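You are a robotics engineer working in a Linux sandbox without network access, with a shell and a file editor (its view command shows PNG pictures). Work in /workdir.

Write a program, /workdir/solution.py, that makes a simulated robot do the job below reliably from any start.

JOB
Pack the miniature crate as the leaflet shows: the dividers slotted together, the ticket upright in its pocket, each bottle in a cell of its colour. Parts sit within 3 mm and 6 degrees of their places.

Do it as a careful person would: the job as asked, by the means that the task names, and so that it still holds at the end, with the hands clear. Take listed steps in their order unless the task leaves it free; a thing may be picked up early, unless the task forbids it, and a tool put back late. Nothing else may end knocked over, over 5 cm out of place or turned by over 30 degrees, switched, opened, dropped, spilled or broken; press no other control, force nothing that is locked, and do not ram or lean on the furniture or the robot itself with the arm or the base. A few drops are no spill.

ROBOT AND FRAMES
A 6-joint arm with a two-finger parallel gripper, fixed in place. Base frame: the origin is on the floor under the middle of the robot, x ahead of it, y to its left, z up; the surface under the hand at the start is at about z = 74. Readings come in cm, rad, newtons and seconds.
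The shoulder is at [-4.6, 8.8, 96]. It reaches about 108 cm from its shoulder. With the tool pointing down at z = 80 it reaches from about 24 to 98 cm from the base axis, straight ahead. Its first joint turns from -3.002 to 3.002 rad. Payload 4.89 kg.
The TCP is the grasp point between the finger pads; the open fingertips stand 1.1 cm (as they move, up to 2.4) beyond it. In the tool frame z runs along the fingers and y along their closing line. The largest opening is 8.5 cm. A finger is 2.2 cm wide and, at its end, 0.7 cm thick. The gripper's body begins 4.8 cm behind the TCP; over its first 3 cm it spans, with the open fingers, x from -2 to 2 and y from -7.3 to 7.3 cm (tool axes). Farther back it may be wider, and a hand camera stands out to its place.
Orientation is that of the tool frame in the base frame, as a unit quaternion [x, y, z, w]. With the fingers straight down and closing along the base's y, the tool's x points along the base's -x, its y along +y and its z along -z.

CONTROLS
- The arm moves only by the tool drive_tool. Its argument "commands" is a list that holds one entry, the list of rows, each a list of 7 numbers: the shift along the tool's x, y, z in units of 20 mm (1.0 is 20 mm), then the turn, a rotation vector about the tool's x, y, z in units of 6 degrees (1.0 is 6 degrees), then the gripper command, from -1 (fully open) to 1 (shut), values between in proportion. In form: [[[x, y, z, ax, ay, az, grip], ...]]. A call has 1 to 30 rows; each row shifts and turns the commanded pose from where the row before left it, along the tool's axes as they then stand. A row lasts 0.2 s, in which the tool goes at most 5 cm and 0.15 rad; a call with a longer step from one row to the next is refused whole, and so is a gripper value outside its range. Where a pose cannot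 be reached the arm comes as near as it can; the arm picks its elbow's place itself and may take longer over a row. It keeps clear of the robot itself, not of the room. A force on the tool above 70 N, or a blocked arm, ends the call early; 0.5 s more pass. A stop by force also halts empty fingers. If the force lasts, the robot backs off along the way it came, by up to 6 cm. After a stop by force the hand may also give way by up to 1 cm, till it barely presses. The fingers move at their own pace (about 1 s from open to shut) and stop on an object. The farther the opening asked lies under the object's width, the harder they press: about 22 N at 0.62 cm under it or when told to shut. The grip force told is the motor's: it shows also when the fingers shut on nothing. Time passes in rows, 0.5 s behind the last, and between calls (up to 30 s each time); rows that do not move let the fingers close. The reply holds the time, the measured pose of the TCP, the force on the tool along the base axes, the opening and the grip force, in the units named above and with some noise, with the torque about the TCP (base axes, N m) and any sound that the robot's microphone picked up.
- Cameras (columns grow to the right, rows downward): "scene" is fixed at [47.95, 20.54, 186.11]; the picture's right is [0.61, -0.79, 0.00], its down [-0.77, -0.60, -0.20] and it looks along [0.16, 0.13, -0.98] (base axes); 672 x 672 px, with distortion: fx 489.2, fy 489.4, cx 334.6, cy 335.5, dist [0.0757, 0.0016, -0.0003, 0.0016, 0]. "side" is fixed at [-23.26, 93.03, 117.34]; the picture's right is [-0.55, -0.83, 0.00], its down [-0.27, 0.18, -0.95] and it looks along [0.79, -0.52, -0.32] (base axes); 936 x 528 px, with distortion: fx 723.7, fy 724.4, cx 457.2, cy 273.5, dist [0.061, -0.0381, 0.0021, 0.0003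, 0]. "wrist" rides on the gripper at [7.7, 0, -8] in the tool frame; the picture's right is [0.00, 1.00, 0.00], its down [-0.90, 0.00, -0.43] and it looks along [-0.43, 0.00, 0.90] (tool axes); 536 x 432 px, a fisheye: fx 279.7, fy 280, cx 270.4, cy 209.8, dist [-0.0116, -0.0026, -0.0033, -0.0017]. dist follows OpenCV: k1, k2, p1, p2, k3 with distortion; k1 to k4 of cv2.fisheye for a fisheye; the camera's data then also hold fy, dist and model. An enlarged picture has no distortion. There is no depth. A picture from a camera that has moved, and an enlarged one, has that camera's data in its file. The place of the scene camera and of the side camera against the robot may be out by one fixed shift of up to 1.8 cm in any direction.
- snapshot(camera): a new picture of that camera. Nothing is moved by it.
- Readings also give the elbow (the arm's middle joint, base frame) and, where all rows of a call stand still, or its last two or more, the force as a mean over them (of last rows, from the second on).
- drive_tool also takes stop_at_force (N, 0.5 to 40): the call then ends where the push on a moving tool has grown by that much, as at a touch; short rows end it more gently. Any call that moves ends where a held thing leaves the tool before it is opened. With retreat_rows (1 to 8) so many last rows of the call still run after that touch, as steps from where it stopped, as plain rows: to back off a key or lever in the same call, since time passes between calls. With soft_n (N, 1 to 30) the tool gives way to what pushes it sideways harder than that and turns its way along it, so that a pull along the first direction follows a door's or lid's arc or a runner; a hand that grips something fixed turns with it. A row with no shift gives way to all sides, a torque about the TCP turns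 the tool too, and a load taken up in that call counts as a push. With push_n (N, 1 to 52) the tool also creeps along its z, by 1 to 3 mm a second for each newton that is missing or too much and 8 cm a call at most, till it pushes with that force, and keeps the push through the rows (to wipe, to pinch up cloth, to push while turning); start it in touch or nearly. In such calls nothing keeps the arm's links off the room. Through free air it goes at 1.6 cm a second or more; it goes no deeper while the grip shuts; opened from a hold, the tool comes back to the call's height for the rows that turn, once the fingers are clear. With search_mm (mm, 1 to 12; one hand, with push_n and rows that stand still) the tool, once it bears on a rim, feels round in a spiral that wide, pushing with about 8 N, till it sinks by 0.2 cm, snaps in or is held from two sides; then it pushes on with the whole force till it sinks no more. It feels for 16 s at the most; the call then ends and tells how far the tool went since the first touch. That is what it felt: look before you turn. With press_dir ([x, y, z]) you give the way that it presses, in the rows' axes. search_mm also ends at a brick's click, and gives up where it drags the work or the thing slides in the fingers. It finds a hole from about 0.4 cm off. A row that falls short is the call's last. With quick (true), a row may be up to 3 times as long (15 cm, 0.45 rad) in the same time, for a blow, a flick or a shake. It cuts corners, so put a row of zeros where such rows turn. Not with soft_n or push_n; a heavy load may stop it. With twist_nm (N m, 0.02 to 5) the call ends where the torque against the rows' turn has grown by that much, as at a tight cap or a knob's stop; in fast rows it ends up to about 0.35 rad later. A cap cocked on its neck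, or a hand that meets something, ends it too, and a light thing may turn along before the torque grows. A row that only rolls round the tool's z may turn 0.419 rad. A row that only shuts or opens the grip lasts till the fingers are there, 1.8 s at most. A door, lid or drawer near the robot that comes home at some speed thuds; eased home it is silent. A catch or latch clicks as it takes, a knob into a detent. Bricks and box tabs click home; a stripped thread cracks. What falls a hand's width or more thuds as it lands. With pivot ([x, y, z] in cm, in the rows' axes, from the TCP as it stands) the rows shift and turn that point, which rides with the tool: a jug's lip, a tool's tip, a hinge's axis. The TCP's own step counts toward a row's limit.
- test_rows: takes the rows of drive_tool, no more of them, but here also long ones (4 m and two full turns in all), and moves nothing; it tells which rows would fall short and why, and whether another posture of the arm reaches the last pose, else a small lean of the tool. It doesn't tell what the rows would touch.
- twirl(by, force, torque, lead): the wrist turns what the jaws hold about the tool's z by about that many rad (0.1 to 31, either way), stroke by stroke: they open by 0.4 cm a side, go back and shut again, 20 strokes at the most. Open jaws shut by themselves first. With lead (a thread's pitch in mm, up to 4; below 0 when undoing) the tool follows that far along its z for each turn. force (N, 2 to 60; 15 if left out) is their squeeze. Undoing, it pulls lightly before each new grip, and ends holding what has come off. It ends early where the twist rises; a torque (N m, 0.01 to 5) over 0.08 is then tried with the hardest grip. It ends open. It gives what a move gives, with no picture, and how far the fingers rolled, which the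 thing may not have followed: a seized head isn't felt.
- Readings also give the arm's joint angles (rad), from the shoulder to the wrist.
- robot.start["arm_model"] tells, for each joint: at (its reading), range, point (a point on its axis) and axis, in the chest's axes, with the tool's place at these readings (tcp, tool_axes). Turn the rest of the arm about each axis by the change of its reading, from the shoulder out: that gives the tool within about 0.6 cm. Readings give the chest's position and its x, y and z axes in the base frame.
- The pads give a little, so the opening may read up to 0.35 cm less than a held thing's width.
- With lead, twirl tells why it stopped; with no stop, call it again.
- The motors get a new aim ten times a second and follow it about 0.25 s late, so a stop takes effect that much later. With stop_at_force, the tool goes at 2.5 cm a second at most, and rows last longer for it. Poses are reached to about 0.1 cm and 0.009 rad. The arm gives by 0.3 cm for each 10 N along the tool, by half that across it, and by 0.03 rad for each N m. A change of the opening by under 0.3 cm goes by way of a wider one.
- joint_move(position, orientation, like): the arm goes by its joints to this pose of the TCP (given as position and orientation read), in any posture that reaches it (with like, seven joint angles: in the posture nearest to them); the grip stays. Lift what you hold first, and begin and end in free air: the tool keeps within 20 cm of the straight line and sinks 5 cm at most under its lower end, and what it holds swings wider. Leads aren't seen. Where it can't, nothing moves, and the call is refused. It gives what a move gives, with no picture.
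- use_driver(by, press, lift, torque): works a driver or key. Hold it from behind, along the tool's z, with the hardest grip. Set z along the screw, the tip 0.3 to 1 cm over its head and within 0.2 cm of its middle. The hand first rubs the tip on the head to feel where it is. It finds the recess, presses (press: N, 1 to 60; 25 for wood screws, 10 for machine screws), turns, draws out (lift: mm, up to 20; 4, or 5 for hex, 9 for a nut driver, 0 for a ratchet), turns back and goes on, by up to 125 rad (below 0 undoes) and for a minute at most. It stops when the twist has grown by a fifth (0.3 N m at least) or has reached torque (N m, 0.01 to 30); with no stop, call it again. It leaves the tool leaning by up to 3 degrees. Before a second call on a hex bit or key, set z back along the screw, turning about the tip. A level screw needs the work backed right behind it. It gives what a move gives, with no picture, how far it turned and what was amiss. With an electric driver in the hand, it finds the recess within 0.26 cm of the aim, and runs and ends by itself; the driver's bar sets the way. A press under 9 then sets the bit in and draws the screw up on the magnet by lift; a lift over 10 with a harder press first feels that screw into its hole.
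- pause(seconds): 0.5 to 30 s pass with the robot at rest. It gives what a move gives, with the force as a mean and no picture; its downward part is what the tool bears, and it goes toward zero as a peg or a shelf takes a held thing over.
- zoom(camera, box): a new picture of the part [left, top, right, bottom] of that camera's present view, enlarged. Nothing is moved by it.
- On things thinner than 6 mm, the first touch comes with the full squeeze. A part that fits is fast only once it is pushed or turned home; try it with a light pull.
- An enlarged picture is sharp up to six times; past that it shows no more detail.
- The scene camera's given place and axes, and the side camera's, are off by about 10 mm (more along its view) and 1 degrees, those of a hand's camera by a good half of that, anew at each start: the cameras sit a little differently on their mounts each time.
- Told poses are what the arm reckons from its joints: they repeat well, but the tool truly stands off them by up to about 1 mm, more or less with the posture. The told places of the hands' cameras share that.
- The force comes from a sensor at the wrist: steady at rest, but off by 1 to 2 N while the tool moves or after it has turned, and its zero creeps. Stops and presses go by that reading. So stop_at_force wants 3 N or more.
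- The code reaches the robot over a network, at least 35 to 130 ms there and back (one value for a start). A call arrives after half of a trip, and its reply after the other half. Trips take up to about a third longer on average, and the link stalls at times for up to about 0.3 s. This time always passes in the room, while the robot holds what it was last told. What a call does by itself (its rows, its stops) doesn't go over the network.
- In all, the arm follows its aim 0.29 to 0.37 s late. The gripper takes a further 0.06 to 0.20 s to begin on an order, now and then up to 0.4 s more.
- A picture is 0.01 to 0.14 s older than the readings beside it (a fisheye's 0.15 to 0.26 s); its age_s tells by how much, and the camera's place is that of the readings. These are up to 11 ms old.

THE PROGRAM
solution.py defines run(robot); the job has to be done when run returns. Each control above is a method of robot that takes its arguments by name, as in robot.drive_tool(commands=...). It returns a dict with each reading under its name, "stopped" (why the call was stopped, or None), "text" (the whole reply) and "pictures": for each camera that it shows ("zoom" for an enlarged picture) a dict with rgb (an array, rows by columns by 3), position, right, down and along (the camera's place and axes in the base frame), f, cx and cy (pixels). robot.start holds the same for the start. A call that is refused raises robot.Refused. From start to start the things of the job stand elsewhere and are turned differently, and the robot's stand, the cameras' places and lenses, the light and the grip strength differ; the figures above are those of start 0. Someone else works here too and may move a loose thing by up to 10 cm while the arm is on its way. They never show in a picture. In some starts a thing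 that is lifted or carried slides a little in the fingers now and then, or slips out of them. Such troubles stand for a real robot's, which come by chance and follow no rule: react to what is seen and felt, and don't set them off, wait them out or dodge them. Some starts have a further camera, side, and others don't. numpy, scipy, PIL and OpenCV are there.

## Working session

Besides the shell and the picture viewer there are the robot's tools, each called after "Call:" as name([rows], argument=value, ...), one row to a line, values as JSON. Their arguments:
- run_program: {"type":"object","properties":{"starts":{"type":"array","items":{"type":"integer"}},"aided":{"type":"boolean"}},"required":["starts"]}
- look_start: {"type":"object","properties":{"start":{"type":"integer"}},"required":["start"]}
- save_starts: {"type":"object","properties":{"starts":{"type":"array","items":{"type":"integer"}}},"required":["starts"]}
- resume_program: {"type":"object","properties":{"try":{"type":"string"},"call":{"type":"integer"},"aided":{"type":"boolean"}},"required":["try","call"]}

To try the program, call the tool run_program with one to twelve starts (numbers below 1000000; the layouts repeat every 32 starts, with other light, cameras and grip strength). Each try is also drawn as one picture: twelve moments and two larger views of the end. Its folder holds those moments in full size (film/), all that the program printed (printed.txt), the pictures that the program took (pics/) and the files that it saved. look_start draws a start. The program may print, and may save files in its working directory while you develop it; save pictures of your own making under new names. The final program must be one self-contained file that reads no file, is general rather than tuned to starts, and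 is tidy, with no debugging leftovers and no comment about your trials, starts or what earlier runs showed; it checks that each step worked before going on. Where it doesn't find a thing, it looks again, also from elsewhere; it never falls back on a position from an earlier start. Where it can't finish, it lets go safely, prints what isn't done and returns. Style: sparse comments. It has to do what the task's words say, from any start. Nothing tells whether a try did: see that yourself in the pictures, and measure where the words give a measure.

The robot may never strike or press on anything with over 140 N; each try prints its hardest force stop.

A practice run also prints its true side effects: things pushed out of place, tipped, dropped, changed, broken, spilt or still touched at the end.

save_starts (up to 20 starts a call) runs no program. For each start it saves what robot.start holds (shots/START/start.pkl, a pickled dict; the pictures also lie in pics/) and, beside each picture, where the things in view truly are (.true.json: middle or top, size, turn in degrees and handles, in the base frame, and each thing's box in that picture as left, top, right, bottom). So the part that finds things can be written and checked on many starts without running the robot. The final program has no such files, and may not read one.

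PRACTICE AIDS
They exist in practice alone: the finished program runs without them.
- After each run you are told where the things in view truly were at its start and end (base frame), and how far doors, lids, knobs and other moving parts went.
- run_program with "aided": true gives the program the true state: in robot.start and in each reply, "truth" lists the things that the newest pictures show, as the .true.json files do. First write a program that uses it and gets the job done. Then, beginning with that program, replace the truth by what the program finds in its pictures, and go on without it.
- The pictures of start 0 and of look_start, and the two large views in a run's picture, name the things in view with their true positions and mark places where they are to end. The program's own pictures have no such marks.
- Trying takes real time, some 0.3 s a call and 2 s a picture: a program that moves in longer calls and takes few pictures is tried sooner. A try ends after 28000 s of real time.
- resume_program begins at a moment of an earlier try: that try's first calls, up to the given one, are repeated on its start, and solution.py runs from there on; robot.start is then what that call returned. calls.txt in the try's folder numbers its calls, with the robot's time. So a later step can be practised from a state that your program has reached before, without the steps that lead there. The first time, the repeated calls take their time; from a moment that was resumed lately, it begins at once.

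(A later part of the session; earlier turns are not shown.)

View /workdir/v/endC.png

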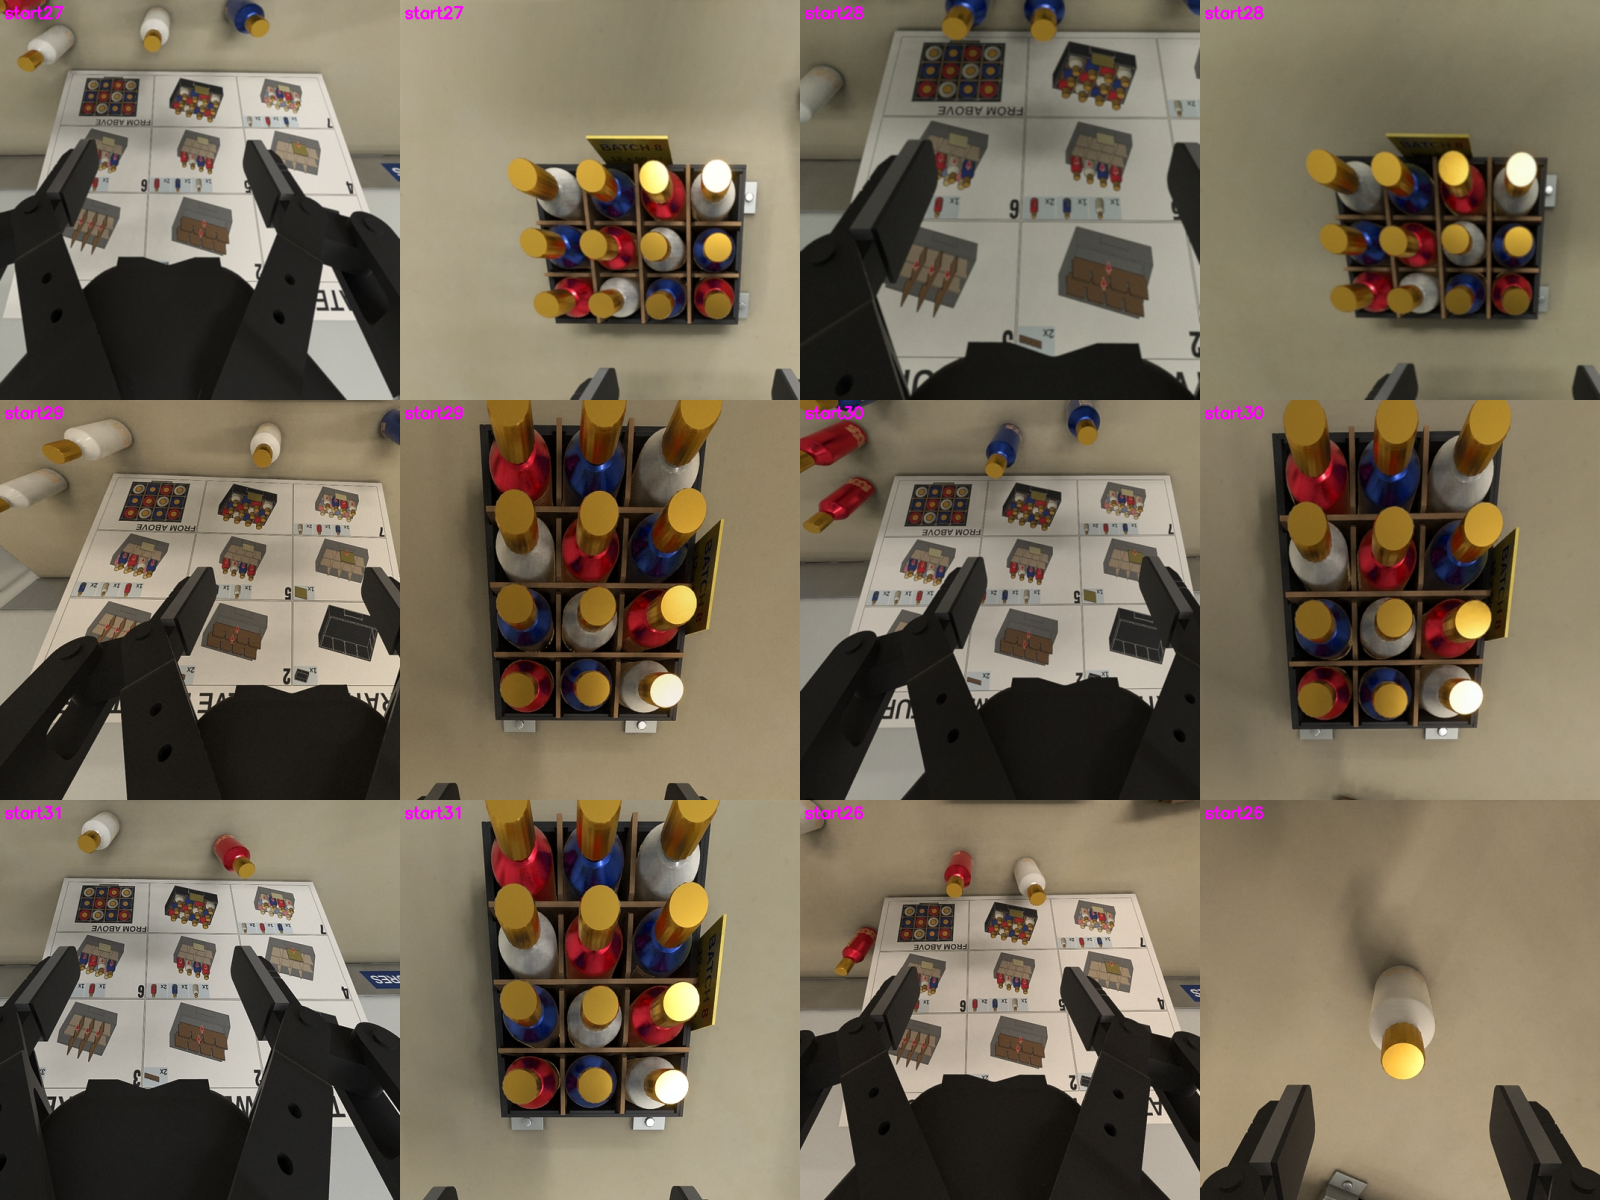

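```bash
cd /workdir; sed -n 620,1180p solution.py
```

```text
            x = settle(residuals, x, sigma, max(0.06, reach / 2))
            close = abs(residuals(x)) < 0.07
            self.support = close.sum() / tried
            self.marks = np.concatenate([mark[1] for mark in marks])[close]
        self.pose, self.shift, self.error = pose.nudged(x[:6]), x[:6], x[6:]


def find_crate(view, centre, half):
    """The dark rectangle of the crate's size with the table all round it, or None."""
    cell = 0.5
    dark, grid = view.from_above(view.mask("dark"), centre, TABLE + RIM - 1, half, cell)
    table, _ = view.from_above(view.mask("table"), centre, TABLE + RIM - 1, half, cell)
    x, y = np.mgrid[-34:35, -34:35] * cell
    best = (0.62, None)
    for yaw in np.arange(0, np.pi, np.pi / 30):
        u, v = x * np.cos(yaw) + y * np.sin(yaw), y * np.cos(yaw) - x * np.sin(yaw)
        beyond = np.maximum(abs(u) - CRATE_HALF[0], abs(v) - CRATE_HALF[1])
        inside, ring = np.float32(beyond < -0.3), np.float32((beyond > 0.8) & (beyond < 3.5))
        blur = lambda image, kernel: cv2.filter2D(image, -1, kernel / kernel.sum(), borderType=0)
        score = blur(dark, inside) ** 2 * (1 - blur(dark, ring)) * np.minimum(1, 0.4 + 1.2 * blur(table, ring))
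        i = np.unravel_index(score.argmax(), score.shape)
        if score[i] > best[0]:
            best = (score[i], standing(*grid[i][:2], TABLE, yaw))
    return best[1]


def crate_edges(view, crate, points, tint):
    """The rim's edges against the table, away from the pocket on either side."""
    x, y, z = crate.inverse()(points).T
    eye = crate.inverse()(view.pose.p)
    at_end = abs(x) > CRATE_HALF[0] - 0.01
    clear = np.where(at_end, CRATE_HALF[0] - eye[0] * np.sign(x), CRATE_HALF[1] - eye[1] * np.sign(y))
    return (z > RIM - 0.01) & (clear > 1.0) & ((abs(x) > 4.2) | (clear > 5.0))


def read_leaflet(view, crate):
    """The colours in the leaflet's view from above, as rows from the back, and the leaflet's pose; or None."""
    _, _, stats, centres = cv2.connectedComponentsWithStats(np.uint8(view.mask("gold")))
    centres = centres[1:][stats[1:, 4] >= 8]
    if not 12 <= len(centres) <= 400:
        return None
    cells = np.array([(c, r) for r in range(3) for c in range(4)], float)
    angle = np.arange(16) * np.pi / 8
    rings = cells[:, None] + 0.345 * np.c_[np.cos(angle), np.sin(angle)]
    best = (0.8, None)
    for corner in centres:
        near = centres[np.argsort(np.linalg.norm(centres - corner, axis=1))[1:6]] - corner
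        for right, down in itertools.permutations(near, 2):
            if right[0] * down[1] - right[1] * down[0] < 0.6 * np.linalg.norm(right) * np.linalg.norm(down):
                continue
            guess = corner + cells @ [right, down]
            gaps = np.linalg.norm(guess[:, None] - centres, axis=2)
            if gaps.min(1).max() > 0.6 * np.linalg.norm(right) or len(set(gaps.argmin(1))) < 12:
                continue
            dots = centres[gaps.argmin(1)]
            H = cv2.findHomography(cells, dots)[0]
            if H is None:
                continue
            warp = lambda p: cv2.perspectiveTransform(p.reshape(-1, 1, 2), H).reshape(p.shape)
            spots = view.on_plane(dots, TABLE + 4)
            upright = flat_distance(spots[:4].mean(0), crate.p) > flat_distance(spots[8:].mean(0), crate.p)
            if not upright or abs(warp(cells) - dots).max() > 0.1 * np.linalg.norm(right):
                continue
            shares = np.nan_to_num([sample(view.mask(colour), warp(rings)).mean(1) for colour in COLOURS])
            if shares.max(0).mean() > best[0] and shares.max(0).min() > 0.55:
                row = view.on_plane(dots[4:8], TABLE + DISC_RISE * np.cos(LEAFLET_LEAN))
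                if abs(np.linalg.norm(row[3] - row[0]) / (3 * DISC_PITCH) - 1) < 0.25:
                    pose = standing(*row.mean(0), bearing(row[3] - row[0]))
                    best = (shares.max(0).mean(), ([COLOURS[i] for i in shares.argmax(0)], pose))
    return best[1]


def colourful_patch(view):
    """The box round the places where red, blue, gold and paper lie close together: the leaflet's drawings."""
    size = int(view.f[0] * 0.16) | 1
    near = [cv2.blur(view.mask(name), (size, size)) > least for name, least in (("red", 0.002), ("white", 0.25))]
    near.append(cv2.blur(view.mask("table"), (size, size)) < 0.3)
    stats = cv2.connectedComponentsWithStats(cv2.dilate(np.uint8(np.all(near, 0)), np.ones((size, size))))[2]
    return [(x, y, x + w, y + h) for x, y, w, h, _ in sorted(stats[1:], key=lambda s: -s[4])[:3]]


def silhouette(view, pieces, shrink=1):
    image = np.zeros((view.rgb.shape[0] // shrink, view.rgb.shape[1] // shrink), np.uint8)
    for corners in pieces:
        pixels = np.clip((view.project(corners) + 0.5) / shrink - 0.5, -4000, 4000)
        cv2.fillConvexPoly(image, cv2.convexHull(np.int32(pixels * 8)), 1, shift=3)
    return image


def find_patch(view, mask, crate, width):
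    """The middle of the mask's largest patch of about that width on the table, or None."""
    patches, grid = view.from_above(mask, crate.p, TABLE + 3, 70, 0.5)
    score = cv2.blur(patches, (2 * width + 1, 2 * width + 1))
    i = np.unravel_index(score.argmax(), score.shape)
    near = (np.linalg.norm(grid - grid[i], axis=-1) < 0.8 * width) & (patches > 0.5)
    return grid[near].mean(0) if score[i] > 0.25 else None


def find_rack(view, centre, parts):
    """The pose at which the rack, with these parts in it, best covers the wood in the picture, or None."""
    size = (view.rgb.shape[1] // 3, view.rgb.shape[0] // 3)
    small = lambda name: cv2.resize(view.mask(name), size, interpolation=cv2.INTER_AREA)
    gain = np.maximum(small("wood"), small("ticket")) - small("table")
    yellow = small("ticket")
    pieces = [part.slot(part.plate.corners) for part in parts] + [RACK]
    tickets = [part.slot(TICKET.corners) for part in parts if part.plate is TICKET]

    def score(x):
        rack = standing(x[0], x[1], TABLE, x[2])
        whole, ticket = (silhouette(view, map(rack, group), 3) for group in (pieces, tickets))
        return (gain * whole).sum() + 2 * (yellow * ticket).sum(), whole.sum()

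    def climb(x, steps):
        top = score(x)[0]
        for step in steps:
            moves = np.r_[np.eye(3), -np.eye(3)] * [step, step, step / 10]
            for _ in range(12):
                value, there = max(((score(x + move)[0], x + move) for move in moves), key=lambda t: t[0])
                if value <= top:
                    break
                top, x = value, there
        return top, x

    tops = sorted((climb(np.r_[centre[:2], yaw], (2.0, 1.0)) for yaw in np.arange(12) * np.pi / 6), key=lambda t: -t[0])
    top, x = max((climb(x, (1.0, 0.5, 0.25, 0.12, 0.06)) for _, x in tops[:3]), key=lambda t: t[0])
    return standing(x[0], x[1], TABLE, x[2]) if top > 0.7 * max(1, score(x)[1]) else None


def stray_map(view, tint, known):
    """Above zero where a material shows outside the known things, below zero where it cannot be."""
    material = np.maximum(view.mask(tint), view.mask("gold")) if tint == "ticket" else view.mask(tint)
    material = cv2.morphologyEx(material, cv2.MORPH_CLOSE, np.ones((7, 7)))
    clear = 1 - cv2.dilate(silhouette(view, in_view(view, known) + view.hand), np.ones((5, 5)))
    return clear * (material - (1 - material) * (0.3 + 0.7 * view.mask("table")))


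def stray_maps(views, tint, known, centre):
    blur = lambda view: 0.35 * view.f[0] / np.linalg.norm(centre - view.pose.p)
    return [(view, cv2.GaussianBlur(stray_map(view, tint, known), (0, 0), blur(view))) for view in views]


def search_plate(views, plate, centre, known):
    """Random search for the pose of the plate's middle at which it best covers what the pictures leave unexplained."""
    along, across = (span(0.5, side - 0.5, 1.1) - side / 2 for side in (plate.length, plate.height))
    cells, maps = box(along, (0,), across), stray_maps(views, plate.tint, known, centre)

    def score(x):
        R = Rotation.from_euler("ZYX", x[:, 3:]).as_matrix()
        points = x[:, None, :3] + cells @ R.transpose(0, 2, 1)
        total = 3 * np.minimum(0, points[..., 2].min(1) - TABLE)
        for view, gain in maps:
            ray = x[:, :3] - view.pose.p
            area = (abs((unit(ray) * R[:, :, 1]).sum(1)) + 0.08) * (25 / np.linalg.norm(ray, axis=1)) ** 2
            total += area * np.nan_to_num(sample(gain, view.project(points))).mean(1)
        return total

    random = np.random.default_rng(0)
    x = random.uniform((-10, -10, 0.2, 0, -0.15, 0), (10, 10, 7, np.pi, 0.15, np.pi), (12000, 6))
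    x[:, :3] += at_height(centre, TABLE)
    for count, step in zip(np.geomspace(120, 6, 30).astype(int), np.geomspace(1.2, 0.04, 30)):
        x = x[np.argsort(-score(x))[:count]]
        trials = x + step * random.normal(size=(40, count, 6)) * [1, 1, 0.7, 0.15, 0.08, 0.25]
        trials[0] = x
        x = trials[score(trials.reshape(-1, 6)).reshape(40, count).argmax(0), np.arange(count)]
    best = x[score(x).argmax()]
    return Pose(best[:3], Rotation.from_euler("ZYX", best[3:]).as_matrix())


def find_plate(views, plate, centre, known):
    """The pose of a plate that lies or leans near the centre, or None."""
    rough = search_plate(views, plate, centre, known)
    fits = [Fit(views, [(plate.corners - plate.middle, plate.tint)], Pose(rough.p, rough.R @ edge.R),
                (1, 1, 1, 0.3, 0.1, 0.1), (0.7, 0.5, 0.3, 0.15, 0.1), in_sight(known)) for edge in plate.edges[::2]]
    fit = max(fits, key=lambda fit: fit.support)
    if fit.support < 0.45 or len(fit.marks) < 25:
        return None
    level = lambda points: np.nan_to_num([sample(view.tint(plate.tint), view.project(points)).mean()
                                          for view in views]).mean()
    ways = [fit.pose * Pose(np.zeros(3), rot([turn, 0, 0])) * Pose(-plate.middle) for turn in (0, np.pi)]
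    pose = min(ways, key=lambda pose: level(pose(plate.marks)) / level(pose(plate.blank)) - 0.4 * (pose.R[2, 2] > 0.85))
    return pose if pose.R[2, 1] > 0 else pose * HALF_TURN


class Part:
    """A plate with its slot in the rack and its seat in the crate."""

    def __init__(self, plate, slot, x, y, yaw=0.0):
        self.plate, self.name, self.skin = plate, plate.name, plate.skin
        self.slot = Pose([0, 4.0 * slot - 10, RACK_FLOOR + plate.height])
        self.seat = standing(x, y, (POCKET_FLOOR if plate is TICKET else FLOOR) + plate.height, yaw)
        self.pose = None
        self.place = "rack"
        self.refusals, self.ledges_used = 0, []


class Bottle:
    skin = BOTTLE_SKIN

    def __init__(self, colour, pose):
        self.colour, self.pose = colour, pose
        self.name = colour + " bottle"
        self.failures = 0

    @property
    def upright(self):
        return self.pose.R[2, 2] > 0.9

    @property
    def middle(self):
        return self.pose([0, 0, BOTTLE_H / 2])

    @property
    def pieces(self):
        return [(CAP, "gold"), (BODY, self.colour)]


def bottle_edges(view, pose, points, tint):
    return ~hidden(view, points, [] if tint == "gold" else [pose(CAP)])


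def cap_shows(view, pose):
    return view.share("gold", pose(lathe([(BOTTLE_H, 0.2), (BOTTLE_H, 0.5)], 8))) > 0.6


def lying(cap, yaw):
    """The pose of a bottle on its side, from the middle of its cap and the way that it points."""
    return Pose(cap - heading(yaw) * (CAP_FOOT + BOTTLE_H) / 2, rot(yaw * UP) @ rot([0, np.pi / 2, 0]))


def judge_bottle(view, pose):
    """How well a bottle at this pose explains the picture, and its colour."""
    body = pose(lathe([(z, 1.4) for z in (1.5, 3, 4.5, 5.5, 6.2)], 10))
    cap = pose(lathe([(z, 0.6) for z in (8.2, 8.8, 9.4)], 6))
    body = body[~covered(view, body, pose(CAP), 0.15)]
    if len(body) < 5 or not view.sees(cap).all():
        return 0.0, COLOURS[0]
    shares = [view.share(colour, body) for colour in COLOURS]
    colour = COLOURS[int(np.argmax(shares))]
    points, outward = outline(view, pose(BODY[::2]), 0.7)
    spill = view.share(colour, points + 0.7 * outward)
    points, outward = outline(view, pose(CAP[::2]), 0.7)
    spill = max(spill, view.share("gold", points + 0.5 * outward))
    return max(shares) * view.share("gold", cap) * (1 - 0.8 * spill), colour


def find_bottles(view, floor, cover):
    """All bottles in a picture that stand or lie at that height, found from their gold caps.
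    Gold that is partly hidden, or that belongs to the cover, is never taken for a lying bottle's cap."""
    _, _, stats, centres = cv2.connectedComponentsWithStats(np.uint8(view.mask("gold")))
    bottles = []
    for area, centre in zip(stats[1:, 4], centres[1:]):
        if area < 8 or view.rays(centre)[0, 2] > -0.25:
            continue
        foot = at_height(view.on_plane(centre, floor + (CAP_FOOT + BOTTLE_H) / 2)[0], floor)
        expected = cv2.contourArea(cv2.convexHull(np.float32(view.project(foot + CAP))))
        if not 0.25 < area / max(expected, 1) < 1.7:
            continue
        trials = [Pose(foot)]
        cap = view.on_plane(centre, floor + BOTTLE_R)
        ring = cap + lathe([(0, 1.8)], 8)
        if (judge_bottle(view, trials[0])[0] < 0.75 and view.sees(ring).all()
                and not hidden(view, ring).any() and not hidden(view, cap, cover).any()):
            trials += [lying(cap[0], yaw) for yaw in np.arange(36) * np.pi / 18]
        (score, colour), pose = max(((judge_bottle(view, pose), pose) for pose in trials), key=lambda t: t[0][0])
        if score > 0.42:
            bottles.append(Bottle(colour, pose))
    return bottles


def find_stray(views, bottle, crate, known):
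    """The pose of that bottle if it lies or leans on the crate, found from a cap that no known thing explains."""
    gain = lambda maps, points: np.nan_to_num([sample(image, view.project(points)) for view, image in maps]).mean(0)
    gold, paint = stray_maps(views, "gold", known, crate.p), stray_maps(views, bottle.colour, [], crate.p)
    grid = crate(box(span(-14, 14, 0.4), span(-13, 13, 0.4), span(3, 17, 0.4)))
    strength, body = gain(gold, grid), lathe([(z, 1.6) for z in span(0.3, 6, 1.2)], 8)
    best = (0.17, None)
    for _ in range(3):
        if strength.max() < 0.4:
            break
        near = np.linalg.norm(grid - grid[strength.argmax()], axis=1) < 3
        cap = grid[near & (strength > 0.8 * strength.max())].mean(0)
        strength[near] = 0
        for tilt in span(0.1, 1.9, 0.3):
            trials = [Pose(cap, rot(yaw * UP) @ rot([0, tilt, 0])) * Pose(-CAP.mean(0)) for yaw in span(0, 6.2, 0.15)]
            rough = max(trials, key=lambda pose: gain(paint, pose(body)).mean())
            fit = Fit(views, bottle.pieces, rough, (1, 1, 1, 0.2, 0.2, 0), (0.8, 0.6, 0.4, 0.3, 0.15), bottle_edges)
            foot = crate.inverse()(fit.pose.p)
            if foot[2] > 2.5 and (abs(foot[:2]) < CRATE_HALF + 2).all():
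                score = fit.support * np.median([judge_bottle(view, fit.pose)[0] for view in views])
                best = max(best, (score, fit.pose), key=lambda option: option[0])
    return best[1]


# Looking about, and moving among what has been seen

class Bench:
    def __init__(self, robot):
        self.robot = robot
        self.arm = Arm(robot)
        self.kin, self.home = self.arm.kin, self.arm.pose
        self.lenses = {name: View(robot.start["pictures"][name]) for name in ("scene", "wrist")}
        self.mount = self.arm.pose.inverse() * self.lenses["wrist"].told
        self.error = {name: np.zeros(6) for name in self.lenses}
        self.table = {}
        self.crate = self.rack = self.leaflet = None
        self.parts = [Part(LONG, 5, 0, PITCH / 2), Part(LONG, 4, 0, -PITCH / 2),
                      Part(SHORT, 3, 0, 0, np.pi / 2), Part(SHORT, 2, PITCH, 0, np.pi / 2),
                      Part(SHORT, 1, -PITCH, 0, np.pi / 2), Part(TICKET, 0, 0, POCKET_Y)]
        self.bottles = []
        self.packed = {}
        self.load = self.held = self.source = self.dropped = None

    def camera(self, name):
        view = self.lenses[name]
        if name == "wrist":
            view.told = self.arm.pose * self.mount
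        return view.corrected(self.error[name])

    def look(self, name="wrist", points=None, box=None):
        """A picture, enlarged to the given points or box if there are any."""
        if points is not None:
            pixels = self.camera(name).project(points)
            box = np.r_[pixels.min(0) - 6, pixels.max(0) + 6]
        if box is None:
            picture = self.robot.snapshot(camera=name)["pictures"][name]
        else:
            size = np.array(self.lenses[name].rgb.shape[1::-1])
            half = np.maximum((np.array(box[2:]) - box[:2]) / 2, size[0] / 12)
            middle = np.clip((np.array(box[2:]) + box[:2]) / 2, 20, size - 20)
            box = np.r_[np.maximum(middle - half, 0), np.minimum(middle + half, size)]
            picture = self.robot.zoom(camera=name, box=[int(v) for v in box])["pictures"]["zoom"]
        table = self.table.get(name)
        if table is None and self.crate:
            table = self.table[name] = table_colour(View(picture), self.crate.p, 13, 30)
        if table is None:
            table = table_colour(View(picture), self.arm.pose.p, 0, 45)
        if table is None:
            raise Mishap("the table is not in view")
        view = Picture(picture, table, self.error[name])
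        view.hand = [self.arm.pose(piece) for piece in hand_pieces(self.arm.width)[:8]] if name == "wrist" else []
        return view

    def obstacles(self, without=None):
        things = [thing for thing in [*self.parts, *self.bottles, *self.packed.values()]
                  if thing.pose and thing is not without and thing is not self.load]
        fixed = [(self.crate, CRATE_SKIN), (self.rack, RACK_SKIN), (self.leaflet, LEAFLET_SKIN)]
        return np.concatenate([np.zeros((0, 3))] + [thing.pose(thing.skin) for thing in things]
                              + [pose(skin) for pose, skin in fixed if pose])

    def room(self, pose, opening, obstacles):
        return min(clearance(pose, opening, obstacles), self.kin.wrist_clearance(pose, obstacles))

    def shortfall(self, pose):
        """How much higher the hand and its load have to be to pass over standing bottles."""
        lack = HAND_HEIGHT - pose(np.concatenate(hand_pieces(self.arm.opening)))[:, 2].min()
        if self.load:
            lack = max(lack, CARRY_HEIGHT - (pose * self.held)(self.load.skin)[:, 2].min())
        return max(0.0, lack)

    def aloft(self, pose):
        for _ in range(2):
            pose = pose.shifted(self.shortfall(self.kin.eased(pose)) * UP)
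        return self.kin.eased(pose)

    def travel(self, goal, rest=2):
        """Up and across, round the robot's body and the leaflet, to the goal or to carrying height above it."""
        arm, obstacles = self.arm, self.obstacles()
        start, end = self.aloft(arm.aim), self.aloft(goal)
        dip = max(self.shortfall(pose) for pose in arm.path([end], 4.0, start))
        start, end = (self.kin.eased(pose.shifted(dip * UP)) for pose in (start, end))
        radius = lambda pose: np.hypot(*pose.p[:2])
        inwards = lambda pose, by: pose.shifted(by * unit(at_height(-pose.p, 0)))
        least, line = min(BODY_RADIUS, radius(start), radius(end)), arm.path([end], 4.0, start)
        thirds = line[len(line) // 3], line[2 * len(line) // 3]
        wide = [inwards(pose, min(0, radius(pose) - least - 3)) for pose in thirds]
        routes = [[end], [*wide, end]]
        for back in (6, 14, 24):
            a, b = (inwards(pose, min(back, radius(pose) - least)) for pose in (start, end))
            routes += [[a, end], [b, end], [a, b, end]]
        room = lambda legs: min(min(self.room(pose, arm.opening, obstacles), radius(pose) - least + 3)
                                for pose in arm.path(legs, 4.0, start))
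        legs = next((legs for legs in routes if room(legs) > 0.9), None) or max(routes, key=room)
        if room(legs) < min(0.2, self.room(start, arm.opening, obstacles) - 0.2) or not self.kin.reaches(end, spare=0):
            raise Blocked("there is no free way for the hand")
        legs = [start] * int(start.p[2] > arm.aim.p[2] + 0.2) + legs
        arm.move(*legs, step=3.0 if self.load else 4.5, rest=rest)

    def view_from(self, eye, yaws, lean=0.0):
        """Brings the hand camera to a point, facing the yaw that takes the least turn; tells whether it got there."""
        poses = [self.kin.eased(Pose(eye, tool(yaw, lean)) * Pose(-HAND_CAMERA)) for yaw in np.atleast_1d(yaws)]
        roll = self.kin.solve(self.arm.aim)[1]
        self.arm.opening = FULL_OPEN
        for pose in sorted(poses, key=lambda pose: abs(self.kin.solve(pose)[1] - roll)):
            with contextlib.suppress(Blocked):
                self.travel(pose)
                return True
        return False

    def lookouts(self):
        """Pictures of the table from both cameras, with the arm in one place after another."""
        yield self.look("scene")
        home = bearing((self.crate or self.arm.pose).p - self.kin.foot)
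        for radius, turn in ((48, -0.9), (62, -0.6), (48, -0.2), (66, -0.2), (62, 0.2), (62, 0.55), (48, 0.8)):
            if self.view_from(at_height(self.kin.foot + radius * heading(home + turn), TABLE + 40), home + turn):
                yield self.look("scene")
                yield self.look("wrist")

    def locate_crate(self):
        for view in self.lookouts():
            crate = find_crate(view, self.kin.foot + [35, 0, 0], 110)
            if crate:
                self.crate = crate if crate.R[:, 1] @ crate.p > 0 else crate * HALF_TURN
                if self.calibrate(view):
                    return
                self.crate, self.table = None, {}
        raise Trouble("the crate was not found")

    def calibrate(self, first):
        """Finds the crate's exact place and how the cameras truly sit, from several views of its rim."""
        rough, flat = self.crate, (3, 3, 0, 0, 0, 0.2)
        self.view_from(rough([0, -3, 32]), rough.yaw + np.pi / 2)
        view = self.look()
        crate = find_crate(view, rough.p, 25)
        if not crate:
            return False
        crate = standing(*crate.p, rough.yaw + wrap(crate.yaw - rough.yaw, np.pi))
        self.crate = Fit([view], [(CRATE, "dark")], crate, flat, (1.5, 0.8, 0.5), crate_edges).pose
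        views = []
        for turn, rise, aside in ((0, 27, 0), (0, 18, -7), (0, 18, 7), (1, 18, 0), (-1, 18, 0)):
            yaw = self.crate.yaw + np.pi / 2 * (1 + turn)
            self.view_from(self.crate([aside, 0, RIM + rise]) - heading(yaw) * (CRATE_HALF[1 - abs(turn)] - 2.8), yaw)
            views.append(self.look(points=self.crate(CRATE[1::2] * [1.2, 1.25, 1])))
        fit = Fit(views, [(CRATE, "dark")], self.crate, flat, (1.5, 1.0, 0.7, 0.4, 0.2, 0.12), crate_edges,
                  (0.5, 0.5, 1.0, 0.01, 0.01, 0.01), np.zeros(6))
        if fit.support < 0.7:
            return False
        self.front, self.crate, self.error["wrist"] = fit.pose, fit.pose, fit.error
        if views[0].corrected(fit.error).share("table", self.crate(POCKET_LIP)) > 0.7:
            self.crate = self.crate * HALF_TURN
        if not first.hand:
            mine = Fit([first], [(CRATE, "dark")], rough, flat, (1.2, 0.8)).pose
            turn = rot(wrap(self.crate.yaw - mine.yaw, np.pi) * UP)
            error = first.told.inverse() * Pose(self.crate.p, turn) * Pose(-mine.p) * first.told
            self.error["scene"] = np.r_[error.p, turn_of(error.R)]
        return True

    def read_plan(self):
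        for x, y, z, lean in ((4, 7, 31, 0.15), (14, 5, 30, 0.2), (-8, 5, 30, 0.2), (0, -6, 26, 0.6),
                              (25, -20, 36, 0.6), (-25, -20, 36, 0.6)):
            self.view_from(self.front([x, y, z]), self.front.yaw + np.pi / 2, lean)
            for name in ("wrist", "scene"):
                for patch in colourful_patch(self.look(name)):
                    reading = read_leaflet(self.look(name, box=patch), self.crate)
                    if reading and all(reading[0].count(colour) == 4 for colour in COLOURS):
                        plan, self.leaflet = reading
                        return plan
        raise Trouble("the leaflet could not be read")

    def locate_rack(self):
        racked = [part for part in self.parts if part.place == "rack"]
        for view in self.lookouts():
            centre = find_patch(view, view.mask("wood"), self.crate, 20)
            if centre is not None:
                yaw = bearing(centre - self.kin.foot)
                self.view_from(at_height(centre, TABLE + 30) - heading(yaw) * 9, yaw)
                rack = find_rack(self.look(points=at_height(centre, TABLE) + lathe([(0, 18), (7, 18)])), centre, racked)
                if rack:
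                    return self.set_rack(rack)
        raise Trouble("the rack was not found")

    def set_rack(self, rack):
        self.rack = rack
        for part in self.parts:
            if part.place == "rack":
                part.pose = rack * part.slot

    def refit_rack(self, views, cover=()):
        """Corrects the rack's pose, and tells whether it is where it was thought to be."""
        plates = [*cover, *(part.pose(part.plate.corners) for part in self.parts if part.place == "rack")]
        fit = Fit(views, [(RACK, "wood")], self.rack, (0.5, 0.5, 0, 0, 0, 0.05), (0.55, 0.3, 0.15, 0.1),
                  in_sight(plates))
        if fit.support > 0.35:
            self.set_rack(fit.pose)
        return fit.support > 0.35

    def over_crate(self, point):
        return (abs(self.crate.inverse()(point)[:2]) < CRATE_HALF).all()

    def packed_caps(self):
        return [bottle.pose(CAP) for bottle in self.packed.values()]

    def notice_bottles(self, view):
        """Brings the list of loose bottles up to date with a picture, and returns those that it shows."""
        seen, leaflet = [], self.leaflet(LEAFLET_SKIN)
        for found in find_bottles(view, TABLE, self.packed_caps() + [leaflet]):
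            drawn = self.leaflet.inverse()(found.middle)[1] > -1.7 and covered(view, found.middle, leaflet, 1.0)
            if drawn or self.over_crate(found.middle):
                continue
            known = [bottle for bottle in self.bottles if bottle.colour == found.colour and bottle not in seen
                     and flat_distance(bottle.middle, found.middle) < 3]
            seen.append(known[0] if known else found)
            seen[-1].pose = found.pose
            self.bottles = [bottle for bottle in self.bottles if bottle not in known] + seen[-1:]
        for bottle in [bottle for bottle in self.bottles if bottle not in seen]:
            if view.share("table", bottle.pose(lathe([(z, 0.6) for z in (6.5, 8, 9.5)], 6))) > 0.8:
                self.bottles.remove(bottle)
        return seen

    def survey(self):
        """Looks about until every bottle is accounted for, and tells whether that was so."""
        overview = self.look("scene", points=self.front(box((-30, 58), (-26, 36), (0, 10))))
        for view in itertools.chain([overview], self.lookouts()):
            self.notice_bottles(view)
            known = [bottle.colour for bottle in [*self.bottles, *self.packed.values()]]
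            if all(known.count(colour) >= 4 for colour in COLOURS):
                return True
        return False

    def refit_crate(self, view, cover=()):
        keep = lambda view, pose, points, tint: crate_edges(view, pose, points, tint) & ~hidden(view, points, cover)
        fit = Fit([view], [(CRATE, "dark")], self.crate, (0.2, 0.2, 0, 0, 0, 0.02), (0.4, 0.2, 0.12), keep)
        if fit.support > 0.5:
            self.crate = fit.pose

    def look_into_crate(self, turn=0, wide=1.0):
        """A picture from above; with a turn, one from a little aside."""
        eye = self.crate(wide * (5 * heading(0.8 + 2 * turn) * bool(turn) + (RIM + 20) * UP))
        self.view_from(eye, self.crate.yaw + np.arange(4) * np.pi / 2, -0.2)
        view = self.look(points=self.crate(wide * CRATE * [1.2, 1.3, 1.8]))
        self.refit_crate(view, [bottle.pose(BOTTLE_HULL) for bottle in self.packed.values()])
        return view


# Handling

class Hands(Bench):
    def take(self, thing, grip, opening, width):
        """From above the thing: straddles it, grips it and checks that it is as wide as it should be."""
        arm, grasp = self.arm, thing.pose * grip
        above = self.kin.eased(grasp.shifted(3.6 * UP))
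        if np.linalg.norm(turn_of(arm.aim.R.T @ above.R)) > 0.35 or flat_distance(arm.aim.p, above.p) > 2.5:
            self.travel(above, rest=0)
        arm.opening = opening
        arm.move(above, step=2.5, rest=1)
        blocked = arm.move(grasp, step=0.5, touch=6) and arm.pose.p[2] > grasp.p[2] + 0.3
        if blocked or abs(arm.fingers(0) - width) > 0.12 + 0.1 * width:
            arm.fingers(opening)
            arm.move(above, step=1.5)
            raise Mishap(f"the fingers missed the {thing.name}")
        self.hold(thing, arm.pose.inverse() * thing.pose, 0.35 * width)

    def hold(self, thing, held, least_width):
        self.load, self.held, self.source = thing, held, thing.pose
        self.arm.least_width = least_width

    def bring(self, pose, **options):
        """Moves the held thing to a pose."""
        return self.arm.move(pose * self.held.inverse(), **options)

    def gap(self, seat):
```

```bash
cd /workdir; sed -n 1180,1560p solution.py
```

```text
    def gap(self, seat):
        return (self.arm.pose * self.held).p[2] - seat.p[2]

    def let_go(self, opening, way=UP):
        self.load.pose = self.arm.pose * self.held
        self.load = self.held = None
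        self.arm.fingers(opening)
        self.arm.move(self.kin.eased(self.arm.aim.shifted(4 * way)), step=1.5, free=False)

    def lower_onto(self, pose):
        """Carries the held thing to a pose and lowers it till it bears on what is there."""
        self.travel(pose * self.held.inverse(), rest=0)
        self.bring(pose.shifted(3 * UP), step=1.5)
        self.bring(pose.shifted(-1.2 * UP), step=0.2, touch=5)

    def passable(self, poses, opening, obstacles, margin=0.2):
        """Whether the hand can come down to the first of the poses and go through them all."""
        poses = [*poses[::-1], *(self.kin.eased(poses[0].shifted(rise * UP)) for rise in (2, 4, 7))]
        return self.kin.reaches(*poses) and all(self.room(pose, opening, obstacles) > margin for pose in poses)

    def free_place(self, opening, *choices):
        """A pose for the held thing on a bare spot with room for the hand, from the first choice that has one."""
        self.arm.move(self.aloft(self.arm.aim), step=1.5)
        view, obstacles = self.look("scene"), self.obstacles()
        spots = sorted(self.front(box(span(-24, 24, 3), span(-21, 9, 3), (0,))),
                       key=lambda spot: flat_distance(spot, self.front([0, -15, 0])))
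        roll = self.kin.solve(self.arm.aim)[1]
        for poses, margin, spot in itertools.product(choices, (4.0, 2.0), spots):
            options = [pose.shifted(spot) for pose in poses]
            for pose in sorted(options, key=lambda pose: abs(self.kin.solve(pose * self.held.inverse())[1] - roll)):
                hand, shadow = pose * self.held.inverse(), pose(self.load.skin[::3]) * [1, 1, 0]
                around = at_height(hand.p, TABLE) + lathe([(0, margin), (0, 1.75 * margin)])
                if (min(view.share("table", shadow + TABLE * UP), view.share("table", around)) > 0.95
                        and cdist(shadow, obstacles * [1, 1, 0]).min() > margin
                        and self.kin.reaches(hand) and self.passable([hand.shifted(UP)], opening, obstacles, 1.05)):
                    return pose
        raise Trouble("there is no free place on the table")

    def set_down(self, *choices):
        thing, opening = self.load, self.arm.width + 1.4
        place = self.free_place(opening, *choices)
        self.lower_onto(place)
        self.let_go(opening, -self.arm.aim.R[:, 2])
        thing.pose = place

    def put_back(self):
        thing = self.load
        self.lower_onto(self.source)
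        self.let_go(self.arm.width + 0.9)
        thing.pose = self.source

    def note_drop(self):
        if isinstance(self.load, Part):
            self.load.pose = (self.arm.pose * self.held).at(TABLE + 6)
        else:
            self.dropped = self.load
        self.load = self.held = None


STEEP, FLAT, PINCH_LEAN = 0.6, 0.99, 0.3


def edge_grip(x, depth, flip, lean):
    """A grip across a plate's thickness, in its frame, with the fingertips that deep below the top edge."""
    R = tool(flip, lean)
    return Pose(np.array([x, 0, 1.1 * abs(np.sin(lean)) - depth]) - fingertip(0) * R[:, 2], R)


def flat_pose(plate, middle, yaw):
    """A plate lying flat, its top edge towards yaw."""
    return Pose(middle, rot((yaw + np.pi / 2) * UP) @ rot([np.pi / 2, 0, 0])) * Pose(-plate.middle)


class Fallen(Hands):
    """Gets a plate that leans or lies back into the fingers. Where a finger fits under its top edge it is hooked
    there; a flat one is first laid over a ledge, and one that allows neither is pushed to where it does."""

    def locate_plate(self, part):
        plate = part.plate

        def known():
            wood = [self.rack(RACK)] + [other.pose(other.plate.corners) for other in self.parts if other is not part]
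            return [bottle.pose(BOTTLE_HULL) for bottle in self.bottles] + wood * (plate is not TICKET)

        leaflet = self.leaflet(LEAFLET_SKIN)
        sightings = (find_patch(view, stray_map(view, plate.tint, known() + [leaflet]), self.crate, 5)
                     for view in self.lookouts())
        for attempt, centre in enumerate(itertools.chain([part.pose(plate.middle)], sightings)):
            views = []
            for yaw in self.rack.yaw + 0.3 + 0.6 * attempt + np.arange(4 * (centre is not None)) * np.pi / 2:
                if self.view_from(at_height(centre, TABLE + 26) - 13.5 * heading(yaw), yaw, 0.1):
                    views.append(self.look(points=at_height(centre, TABLE) + lathe([(0, 14), (7, 14)])))
                    self.notice_bottles(views[-1])
            if len(views) < 2:
                continue
            if flat_distance(centre, self.rack.p) < 20 and not self.refit_rack(views):
                self.locate_rack()
                self.refit_rack(views)
            pose = find_plate(views, plate, centre, known())
            if pose:
                level = pose.R[2, 1] > 0.9993
                part.pose = flat_pose(plate, pose(plate.middle), bearing(pose.R[:, 2])) if level else pose
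                self.refit_rack(views, [pose(plate.corners)])
                return
        raise Trouble(f"the {part.name} was not found")

    def plan_hook(self, plate, pose, obstacles):
        """How far the plate has to be raised, the opening, the grip and the hand's way: under the top edge,
        then up until shutting the fingers lays the plate along the pads."""
        end = plate.length / 2 - 1.2
        raised = lambda angle: pose * Pose(plate.foot, rot([-angle, 0, 0])) * Pose(-plate.foot)
        rises = np.radians([0, 15, 30, 38, 45, 52])
        options = itertools.product(rises, (0, -end, end), (0, -0.3, 0.3), (2.1, 1.6), (0, np.pi))
        cost = lambda rise, x, lean, depth, _: rise + 0.1 * abs(x) + abs(lean) - 0.5 * depth
        for rise, x, lean, depth, flip in sorted(options, key=lambda option: cost(*option)):
            R = raised(rise).R
            if R[2, 2] < 0.5 or R[2, 1] < -0.1:
                continue
            opening = max(1.5, 0.5 + (0.8 + depth * np.sin(rise)) / np.cos(rise))
            grip, play = edge_grip(x, depth, flip, lean), (opening - plate.thickness) / 2
            way = [Pose(pose.p, R) * grip.shifted([0, play - 0.5, back]) for back in (depth + 1.5, 1.5, 0)]
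            for angle in np.linspace(0, max(0, rise - play / plate.height), 4) if rise else ():
                way.append(Pose(raised(angle).p, R) * grip.shifted([0, play, 0]))
            if self.passable(way, opening, obstacles):
                return rise + abs(lean) - depth, opening, grip, way
        return None

    def hook(self, part, edge):
        """Takes the plate by one of its edges; False if there is no room."""
        arm, plate = self.arm, part.plate
        plan = self.plan_hook(plate, part.pose * edge, self.obstacles(part))
        if not plan:
            return False
        _, opening, grip, way = plan
        self.travel(way[0], rest=0)
        arm.opening = opening
        arm.move(way[0], step=1.5, rest=3)
        if not arm.move(way[2], step=0.4, touch=6):
            arm.move(*way[2:], step=0.4, touch=8)
            if 0.4 * plate.thickness < arm.fingers(0) < plate.thickness + 0.2:
                self.hold(part, (edge * grip).inverse(), 0.35 * plate.thickness)
                return True
            arm.fingers(opening)
        arm.move(arm.aim * Pose([0, 0, -3.5]), step=1.0)
        raise Mishap(f"the fingers missed the fallen {part.name}")

    def lay_down(self):
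        """Lays the held plate on the table, as flat as the grip allows."""
        inward = self.held.R[2]
        far_edge = max(self.load.plate.edges, key=lambda edge: edge.R[:, 2] @ inward)
        tilted = Pose(np.zeros(3), rot([np.pi / 2 + 0.8 * (abs(inward[1]) < 0.5), 0, 0])) * far_edge.inverse()
        self.set_down([standing(0, 0, 0.15, yaw) * tilted for yaw in self.crate.yaw + np.arange(12) * np.pi / 6])

    def pinches(self, plate, pose, obstacles):
        """The grips across a low plate's narrow way, with the corners of the fingertips, that the hand has room for."""
        crosswise = plate.length < plate.height
        if pose.R[2, 1] < (0.7 if crosswise else FLAT):
            return {}
        along = np.array([0, 0, 1.0] if crosswise else [PITCH / 2, 0, 0])
        middle = plate.middle + [0, 1.1 * np.sin(PINCH_LEAN) - plate.thickness / 2, 0]
        turns = [rot([-np.pi / 2, 0, 0]) @ tool(flip + crosswise * np.pi / 2, lean)
                 for lean in (-PINCH_LEAN, PINCH_LEAN) for flip in (0, np.pi)]
        grips = [Pose(middle + side * along - fingertip(plate.narrow) * R[:, 2], R)
                 for side in (0, 1, -1) for R in turns]
        return {i: grip for i, grip in enumerate(grips)
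                if all(self.passable([(pose * grip).shifted(0.3 * UP)], plate.narrow + play, obstacles, 0.1)
                       for play in (0.9, 0))}

    def ledges(self, plate, obstacles):
        """Poses in which the plate lies firmly on the rack, the crate or their plates, its top edge jutting out."""
        bases = [(self.rack, (x, RACK_HALF[1])) for x in (RACK_HALF[0], SHORT.length / 2, LONG.length / 2)]
        for (base, half), side in itertools.product(bases + [(self.crate, CRATE_HALF)], range(4)):
            edge = base * standing(0, 0, 0, side * np.pi / 2)
            for along in (0, 2, -2, 4, -4, 6, -6, 8, -8)[:9 if base is self.rack and side % 2 == 0 else 1]:
                middle = edge([half[side % 2] + 2.0 - plate.height / 2, along, 0])
                out, aside, z = Pose(middle, edge.R).inverse()(obstacles).T
                beyond = np.maximum(abs(out) - plate.height / 2, abs(aside) - plate.length / 2)
                top = z[beyond < 0.4].max(initial=0)
                bears = (beyond < -0.15) & (abs(aside) < plate.length / 2 - 0.9) & (z > top - 0.12)
                bearing_points = np.float32(np.c_[out, aside][bears])
                foot = bearing_points[bearing_points[:, 0] < 0.9 - plate.height / 2, 1]
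                if (len(foot) and foot.min() < -1 and foot.max() > 1
                        and cv2.pointPolygonTest(cv2.convexHull(bearing_points), (0, 0), True) > 0.45):
                    yield flat_pose(plate, middle + (top + plate.thickness / 2) * UP, edge.yaw)

    def lay_on_ledge(self, part):
        arm, plate, obstacles = self.arm, part.plate, self.obstacles(part)
        grips = self.pinches(plate, part.pose, obstacles)
        if not grips:
            return False
        options = []
        for ledge in self.ledges(plate, obstacles):
            shared = grips.keys() & self.pinches(plate, ledge, obstacles).keys()
            plan = shared and self.plan_hook(plate, ledge, obstacles)
            if plan:
                uses = sum(np.linalg.norm(ledge.p - used) < 1 for used in part.ledges_used)
                options.append((plan[0] + 3 * uses, grips[min(shared)], ledge))
        if not options:
            raise Trouble(f"there is no ledge from which to take the fallen {part.name}")
        _, grip, ledge = min(options, key=lambda option: option[0])
        grasp, opening = part.pose * grip, plate.narrow + 0.9
        self.travel(grasp, rest=0)
        arm.opening = opening
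        arm.move(grasp.shifted(1.2 * UP), step=1.5, rest=3)
        if arm.move(grasp.shifted(-0.6 * UP), step=0.15, touch=6):
            back = (fingertip(opening) - fingertip(plate.narrow)) * grasp.R[:, 2]
            arm.move(arm.aim.shifted(back - 0.06 * UP), rest=1, free=False)
        if arm.fingers(plate.narrow - 0.7) < plate.narrow - 0.35:
            arm.fingers(opening)
            raise Mishap(f"the fingers missed the fallen {part.name}")
        self.hold(part, arm.pose.inverse() * part.pose, plate.narrow - 0.45)
        arm.move(arm.aim.shifted(UP), step=0.4, free=False)
        self.lower_onto(ledge)
        self.let_go(opening)
        part.ledges_used.append(ledge.p)
        return True

    def strokes(self, plate, pose):
        """Pushes of the shut fingertips against an edge of the plate or on its face, the shortest first:
        where they start, the stroke, whether it is on the face, and where the plate should end."""
        lowest, middle = pose(plate.corners)[:, 2].min(), pose(plate.middle)
        flat = flat_pose(plate, at_height(middle, lowest + 0.2), bearing(pose.R[:, 2]))
        halves = plate.length / 2 * pose.R[:, 0], plate.height / 2 * pose.R[:, 2]
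        level, rising = sorted(halves, key=lambda half: abs(unit(half)[2]))
        sides = [level, -level] + [rising, -rising] * int(pose.R[2, 1] > 0.8)
        drags = [heading(pose.yaw + turn) for turn in np.arange(16) * np.pi / 8 if pose.R[2, 1] > 0.96]
        aside = (0.7 * unit(at_height(pose.R[:, 1], 0)) - 0.28 * rising * np.sign(rising[2])) * (pose.R[2, 1] <= 0.8)
        for length in (2, 3.3, 4.3, 5.4, 8, 12, 16):
            for side in sides:
                way, edge = -unit(at_height(side, 0)), middle + side + aside
                spot = at_height(edge - 1.9 * way, max(lowest + 0.5, edge[2] - 0.7))
                yield spot, (length + 0.7) * way, False, (flat if side[2] > 0.3 else pose).shifted(length * way)
            for way in sorted(drags, key=lambda way: way @ (pose.p - self.kin.foot)):
                if way @ pose.R[:, 1] > -0.02:
                    yield middle + 0.6 * UP, 1.6 * length * way, True, flat.shifted(length * way)

    def fingertip_way(self, spot, stroke, yaw, obstacles):
        """The hand's poses for a stroke of the shut fingertips, or None if there is no room for them."""
        tips = [spot + share * stroke for share in span(0, 1, 2.0 / np.linalg.norm(stroke))]
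        for turn in np.array([1, -1, 0, 2]) * np.pi / 2:
            R = max((self.kin.eased(Pose(tip + 3 * UP, tool(yaw + turn))).R for tip in tips), key=lambda R: R[2, 2])
            way = [Pose(tip - fingertip(0) * R[:, 2], R) for tip in tips]
            if self.passable(way, 0, obstacles, 0.1):
                return way
        return None

    def plan_shove(self, part, tried):
        """The shortest new stroke after which the plate can be taken, or else the longest that there is room for."""
        plate, pose, obstacles = part.plate, part.pose, self.obstacles(part)
        local = pose.inverse()(obstacles) - plate.middle - [0, 1, 0]
        bulk = [plate.length / 2 + 0.2, 0.65, plate.height / 2 + 0.2]
        in_the_way = lambda shift: (abs(local - shift @ pose.R) < bulk).all(1).sum()
        plan = None
        for spot, stroke, on_face, end in self.strokes(plate, pose):
            if any(flat_distance(spot, there) < 1 and unit(stroke) @ unit(before) > 0.9 for there, before in tried):
                continue
            if max(in_the_way(share * stroke) for share in span(0, 1, 0.1)) > in_the_way(0 * stroke) + 2:
                continue
            way = self.fingertip_way(spot, stroke, pose.yaw, obstacles)
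            if way:
                plan = spot, way, on_face, end
                way_to_take = self.plan_hook if end.R[2, 2] > STEEP else self.pinches
                if way_to_take(plate, end, obstacles):
                    break
        return plan

    def shove(self, part, tried):
        arm, plan = self.arm, self.plan_shove(part, tried)
        if not plan:
            raise Mishap(f"the fallen {part.name} cannot be taken")
        spot, way, on_face, end = plan
        stroke = way[-1].p - way[0].p
        tried.append((spot, stroke))
        self.travel(way[0], rest=0)
        arm.opening = 0
        arm.move(way[0].shifted(2.5 * UP), step=1.0, rest=3)
        low = on_face or spot[2] < part.pose(part.plate.corners)[:, 2].min() + 0.55
        if arm.move(way[0].shifted(-1.2 * low * UP), step=0.2, touch=6) and not on_face:
            arm.move(arm.aim.shifted(0.12 * UP), rest=1, free=False)
        arm.move(arm.aim.shifted(stroke), step=0.4, rest=2, **({"push": 4} if on_face else {"touch": 8}))
        arm.move(self.kin.eased(arm.aim.shifted(4 * UP)), step=1.0)
        part.pose = end


class Plates(Fallen):
    def plate_grips(self, plate):
        """Grips on the top edge in the plate's frame, each with a cost that is least for the firmest."""
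        depths = (2.1,) if plate is TICKET else (3.0, 2.2, 1.5)
        for lean in np.radians([0, -10, 10, -20, 20, -30, -40, -50]):
            for depth, flip in itertools.product(depths, (0, np.pi)):
                slant = (depth - 1.1 * abs(np.sin(lean))) * np.tan(lean) * (0.5 if plate is LONG else 1)
                x = np.cos(flip) * (1.55 if plate is TICKET else slant)
                yield abs(lean) + 0.1 * (lean > 0) - 0.15 * depth, edge_grip(x, depth, flip, lean)

    def plan_plate(self, part):
        """The best grip and seat (a divider fits either way round) that are within reach and clear of all else."""
        obstacles = self.obstacles(part)
        seats = [part.seat] if part.plate is TICKET and part.place == "rack" else [part.seat, part.seat * HALF_TURN]
        roll = self.kin.solve(self.arm.aim)[1]
        options, tilts = [], (0, 0.07, -0.07, 0.14, -0.14, 0.24, -0.24)
        for (cost, grip), seat, tilt in itertools.product(self.plate_grips(part.plate), seats, tilts):
            tilted = Pose([0, 0, -1], rot([tilt, 0, 0])) * Pose([0, 0, 1]) * grip
            a, b = part.pose * tilted, self.crate * seat * grip
            if self.kin.reaches(a, a.shifted(1.5 * UP), b, b.shifted(9 * UP)):
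                turns = abs(self.kin.solve(a)[1] - self.kin.solve(b)[1]) + 0.5 * abs(self.kin.solve(a)[1] - roll)
                options.append((cost + 8 * abs(tilt) + 0.03 * turns, grip, tilted, seat))
        for _, grip, tilted, seat in sorted(options, key=lambda option: option[0]):
            a, b = part.pose * tilted, self.crate * seat * grip
            if min(self.room(a, 2.0, obstacles), self.room(b, 1.2, obstacles)) > 0.12:
                return grip, tilted, seat
        raise Trouble(f"the {part.name} is out of reach")

    def see_standing(self, part, leeway):
        """Looks at a plate from above and corrects its pose; tells whether it stands there, give or take the leeway."""
        plate = part.plate
        self.arm.opening = 6.0
        self.travel(part.pose * self.plan_plate(part)[1])
        view = self.look(points=part.pose(plate.corners * [1 + 3.5 / plate.length, 15, 1]))
        showing = plate.upper(plate.height - (RACK_TOP - RACK_FLOOR) * (plate is TICKET))
        fit = Fit([view], showing, part.pose, (1.0, 0.6, 0.03, 0.02, 0, 0.04), (1.0, 0.8, 0.6, 0.3, 0.15), in_sight())
        moved = np.linalg.norm(fit.pose(plate.corners) - part.pose(plate.corners), axis=1).max()
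        stands = fit.support > 0.55 and moved < leeway
        if stands:
            part.pose = standing(*fit.pose([0, 0, -plate.height + 1])[:2], part.pose.p[2], fit.pose.yaw)
        return stands

    def pick_plate(self, part):
        """Takes the plate, wherever it is, and returns the way round in which it is to sit in the crate."""
        if self.load and self.held.R[2, 2] < -0.5 and part.refusals % 4 < 3:
            return self.regrip(part)
        if self.load:
            self.lay_down()
        if part.place == "rack" and not self.see_standing(part, 0.7):
            self.locate_rack()
            if not self.see_standing(part, 1.2):
                part.place = "loose"
        shoves = []
        for _ in range(12 * (part.place == "loose")):
            self.locate_plate(part)
            if part.pose.R[2, 2] > 0.997:
                break
            if self.hook(part, part.plate.edges[0]):
                return self.regrip(part)
            if self.lay_on_ledge(part):
                continue
            if any(self.hook(part, edge) for edge in part.plate.edges[1:]):
                self.lay_down()
            else:
                self.shove(part, shoves)
        if part.pose.R[2, 2] <= 0.997:
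            raise Mishap(f"the {part.name} stays out of reach")
        grip, tilted, seat = self.plan_plate(part)
        part.place = "loose"
        self.take(part, tilted, 2.0, part.plate.thickness)
        self.held = grip.inverse()
        self.arm.move(self.kin.eased(self.arm.aim.shifted(2.0 * UP)), step=0.7, free=False)
        return seat

    def regrip(self, part):
        """Stands the held plate on the table between the loosened fingers, which levels it, and grips it anew."""
        arm, plate = self.arm, part.plate
        yaws = self.crate.yaw + np.arange(8) * np.pi / 4
        place = self.free_place(1.0, [standing(0, 0, plate.height, yaw) for yaw in yaws])
        self.lower_onto(place)
        part.pose = place
        grip, _, seat = self.plan_plate(part)
        if (place * grip).R[:, 1] @ arm.pose.R[:, 1] < 0:
            part.pose = place * HALF_TURN
        self.load = self.held = None
        arm.fingers(plate.thickness + 0.45)
        arm.move(part.pose * grip, step=0.5, rest=2, touch=8)
        if arm.fingers(0) < 0.4 * plate.thickness:
            raise Mishap(f"the fingers lost the {part.name}")
        self.hold(part, arm.aim.inverse() * part.pose, 0.35 * plate.thickness)
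        return seat

    def check_held_plate(self, seat, slack):
        """One picture of the held plate and the crate together, so that the camera's errors cancel.
        Tells whether the plate was about where it was thought to be."""
        plate = self.load.plate
        pose = self.aloft(seat * self.held.inverse())
```

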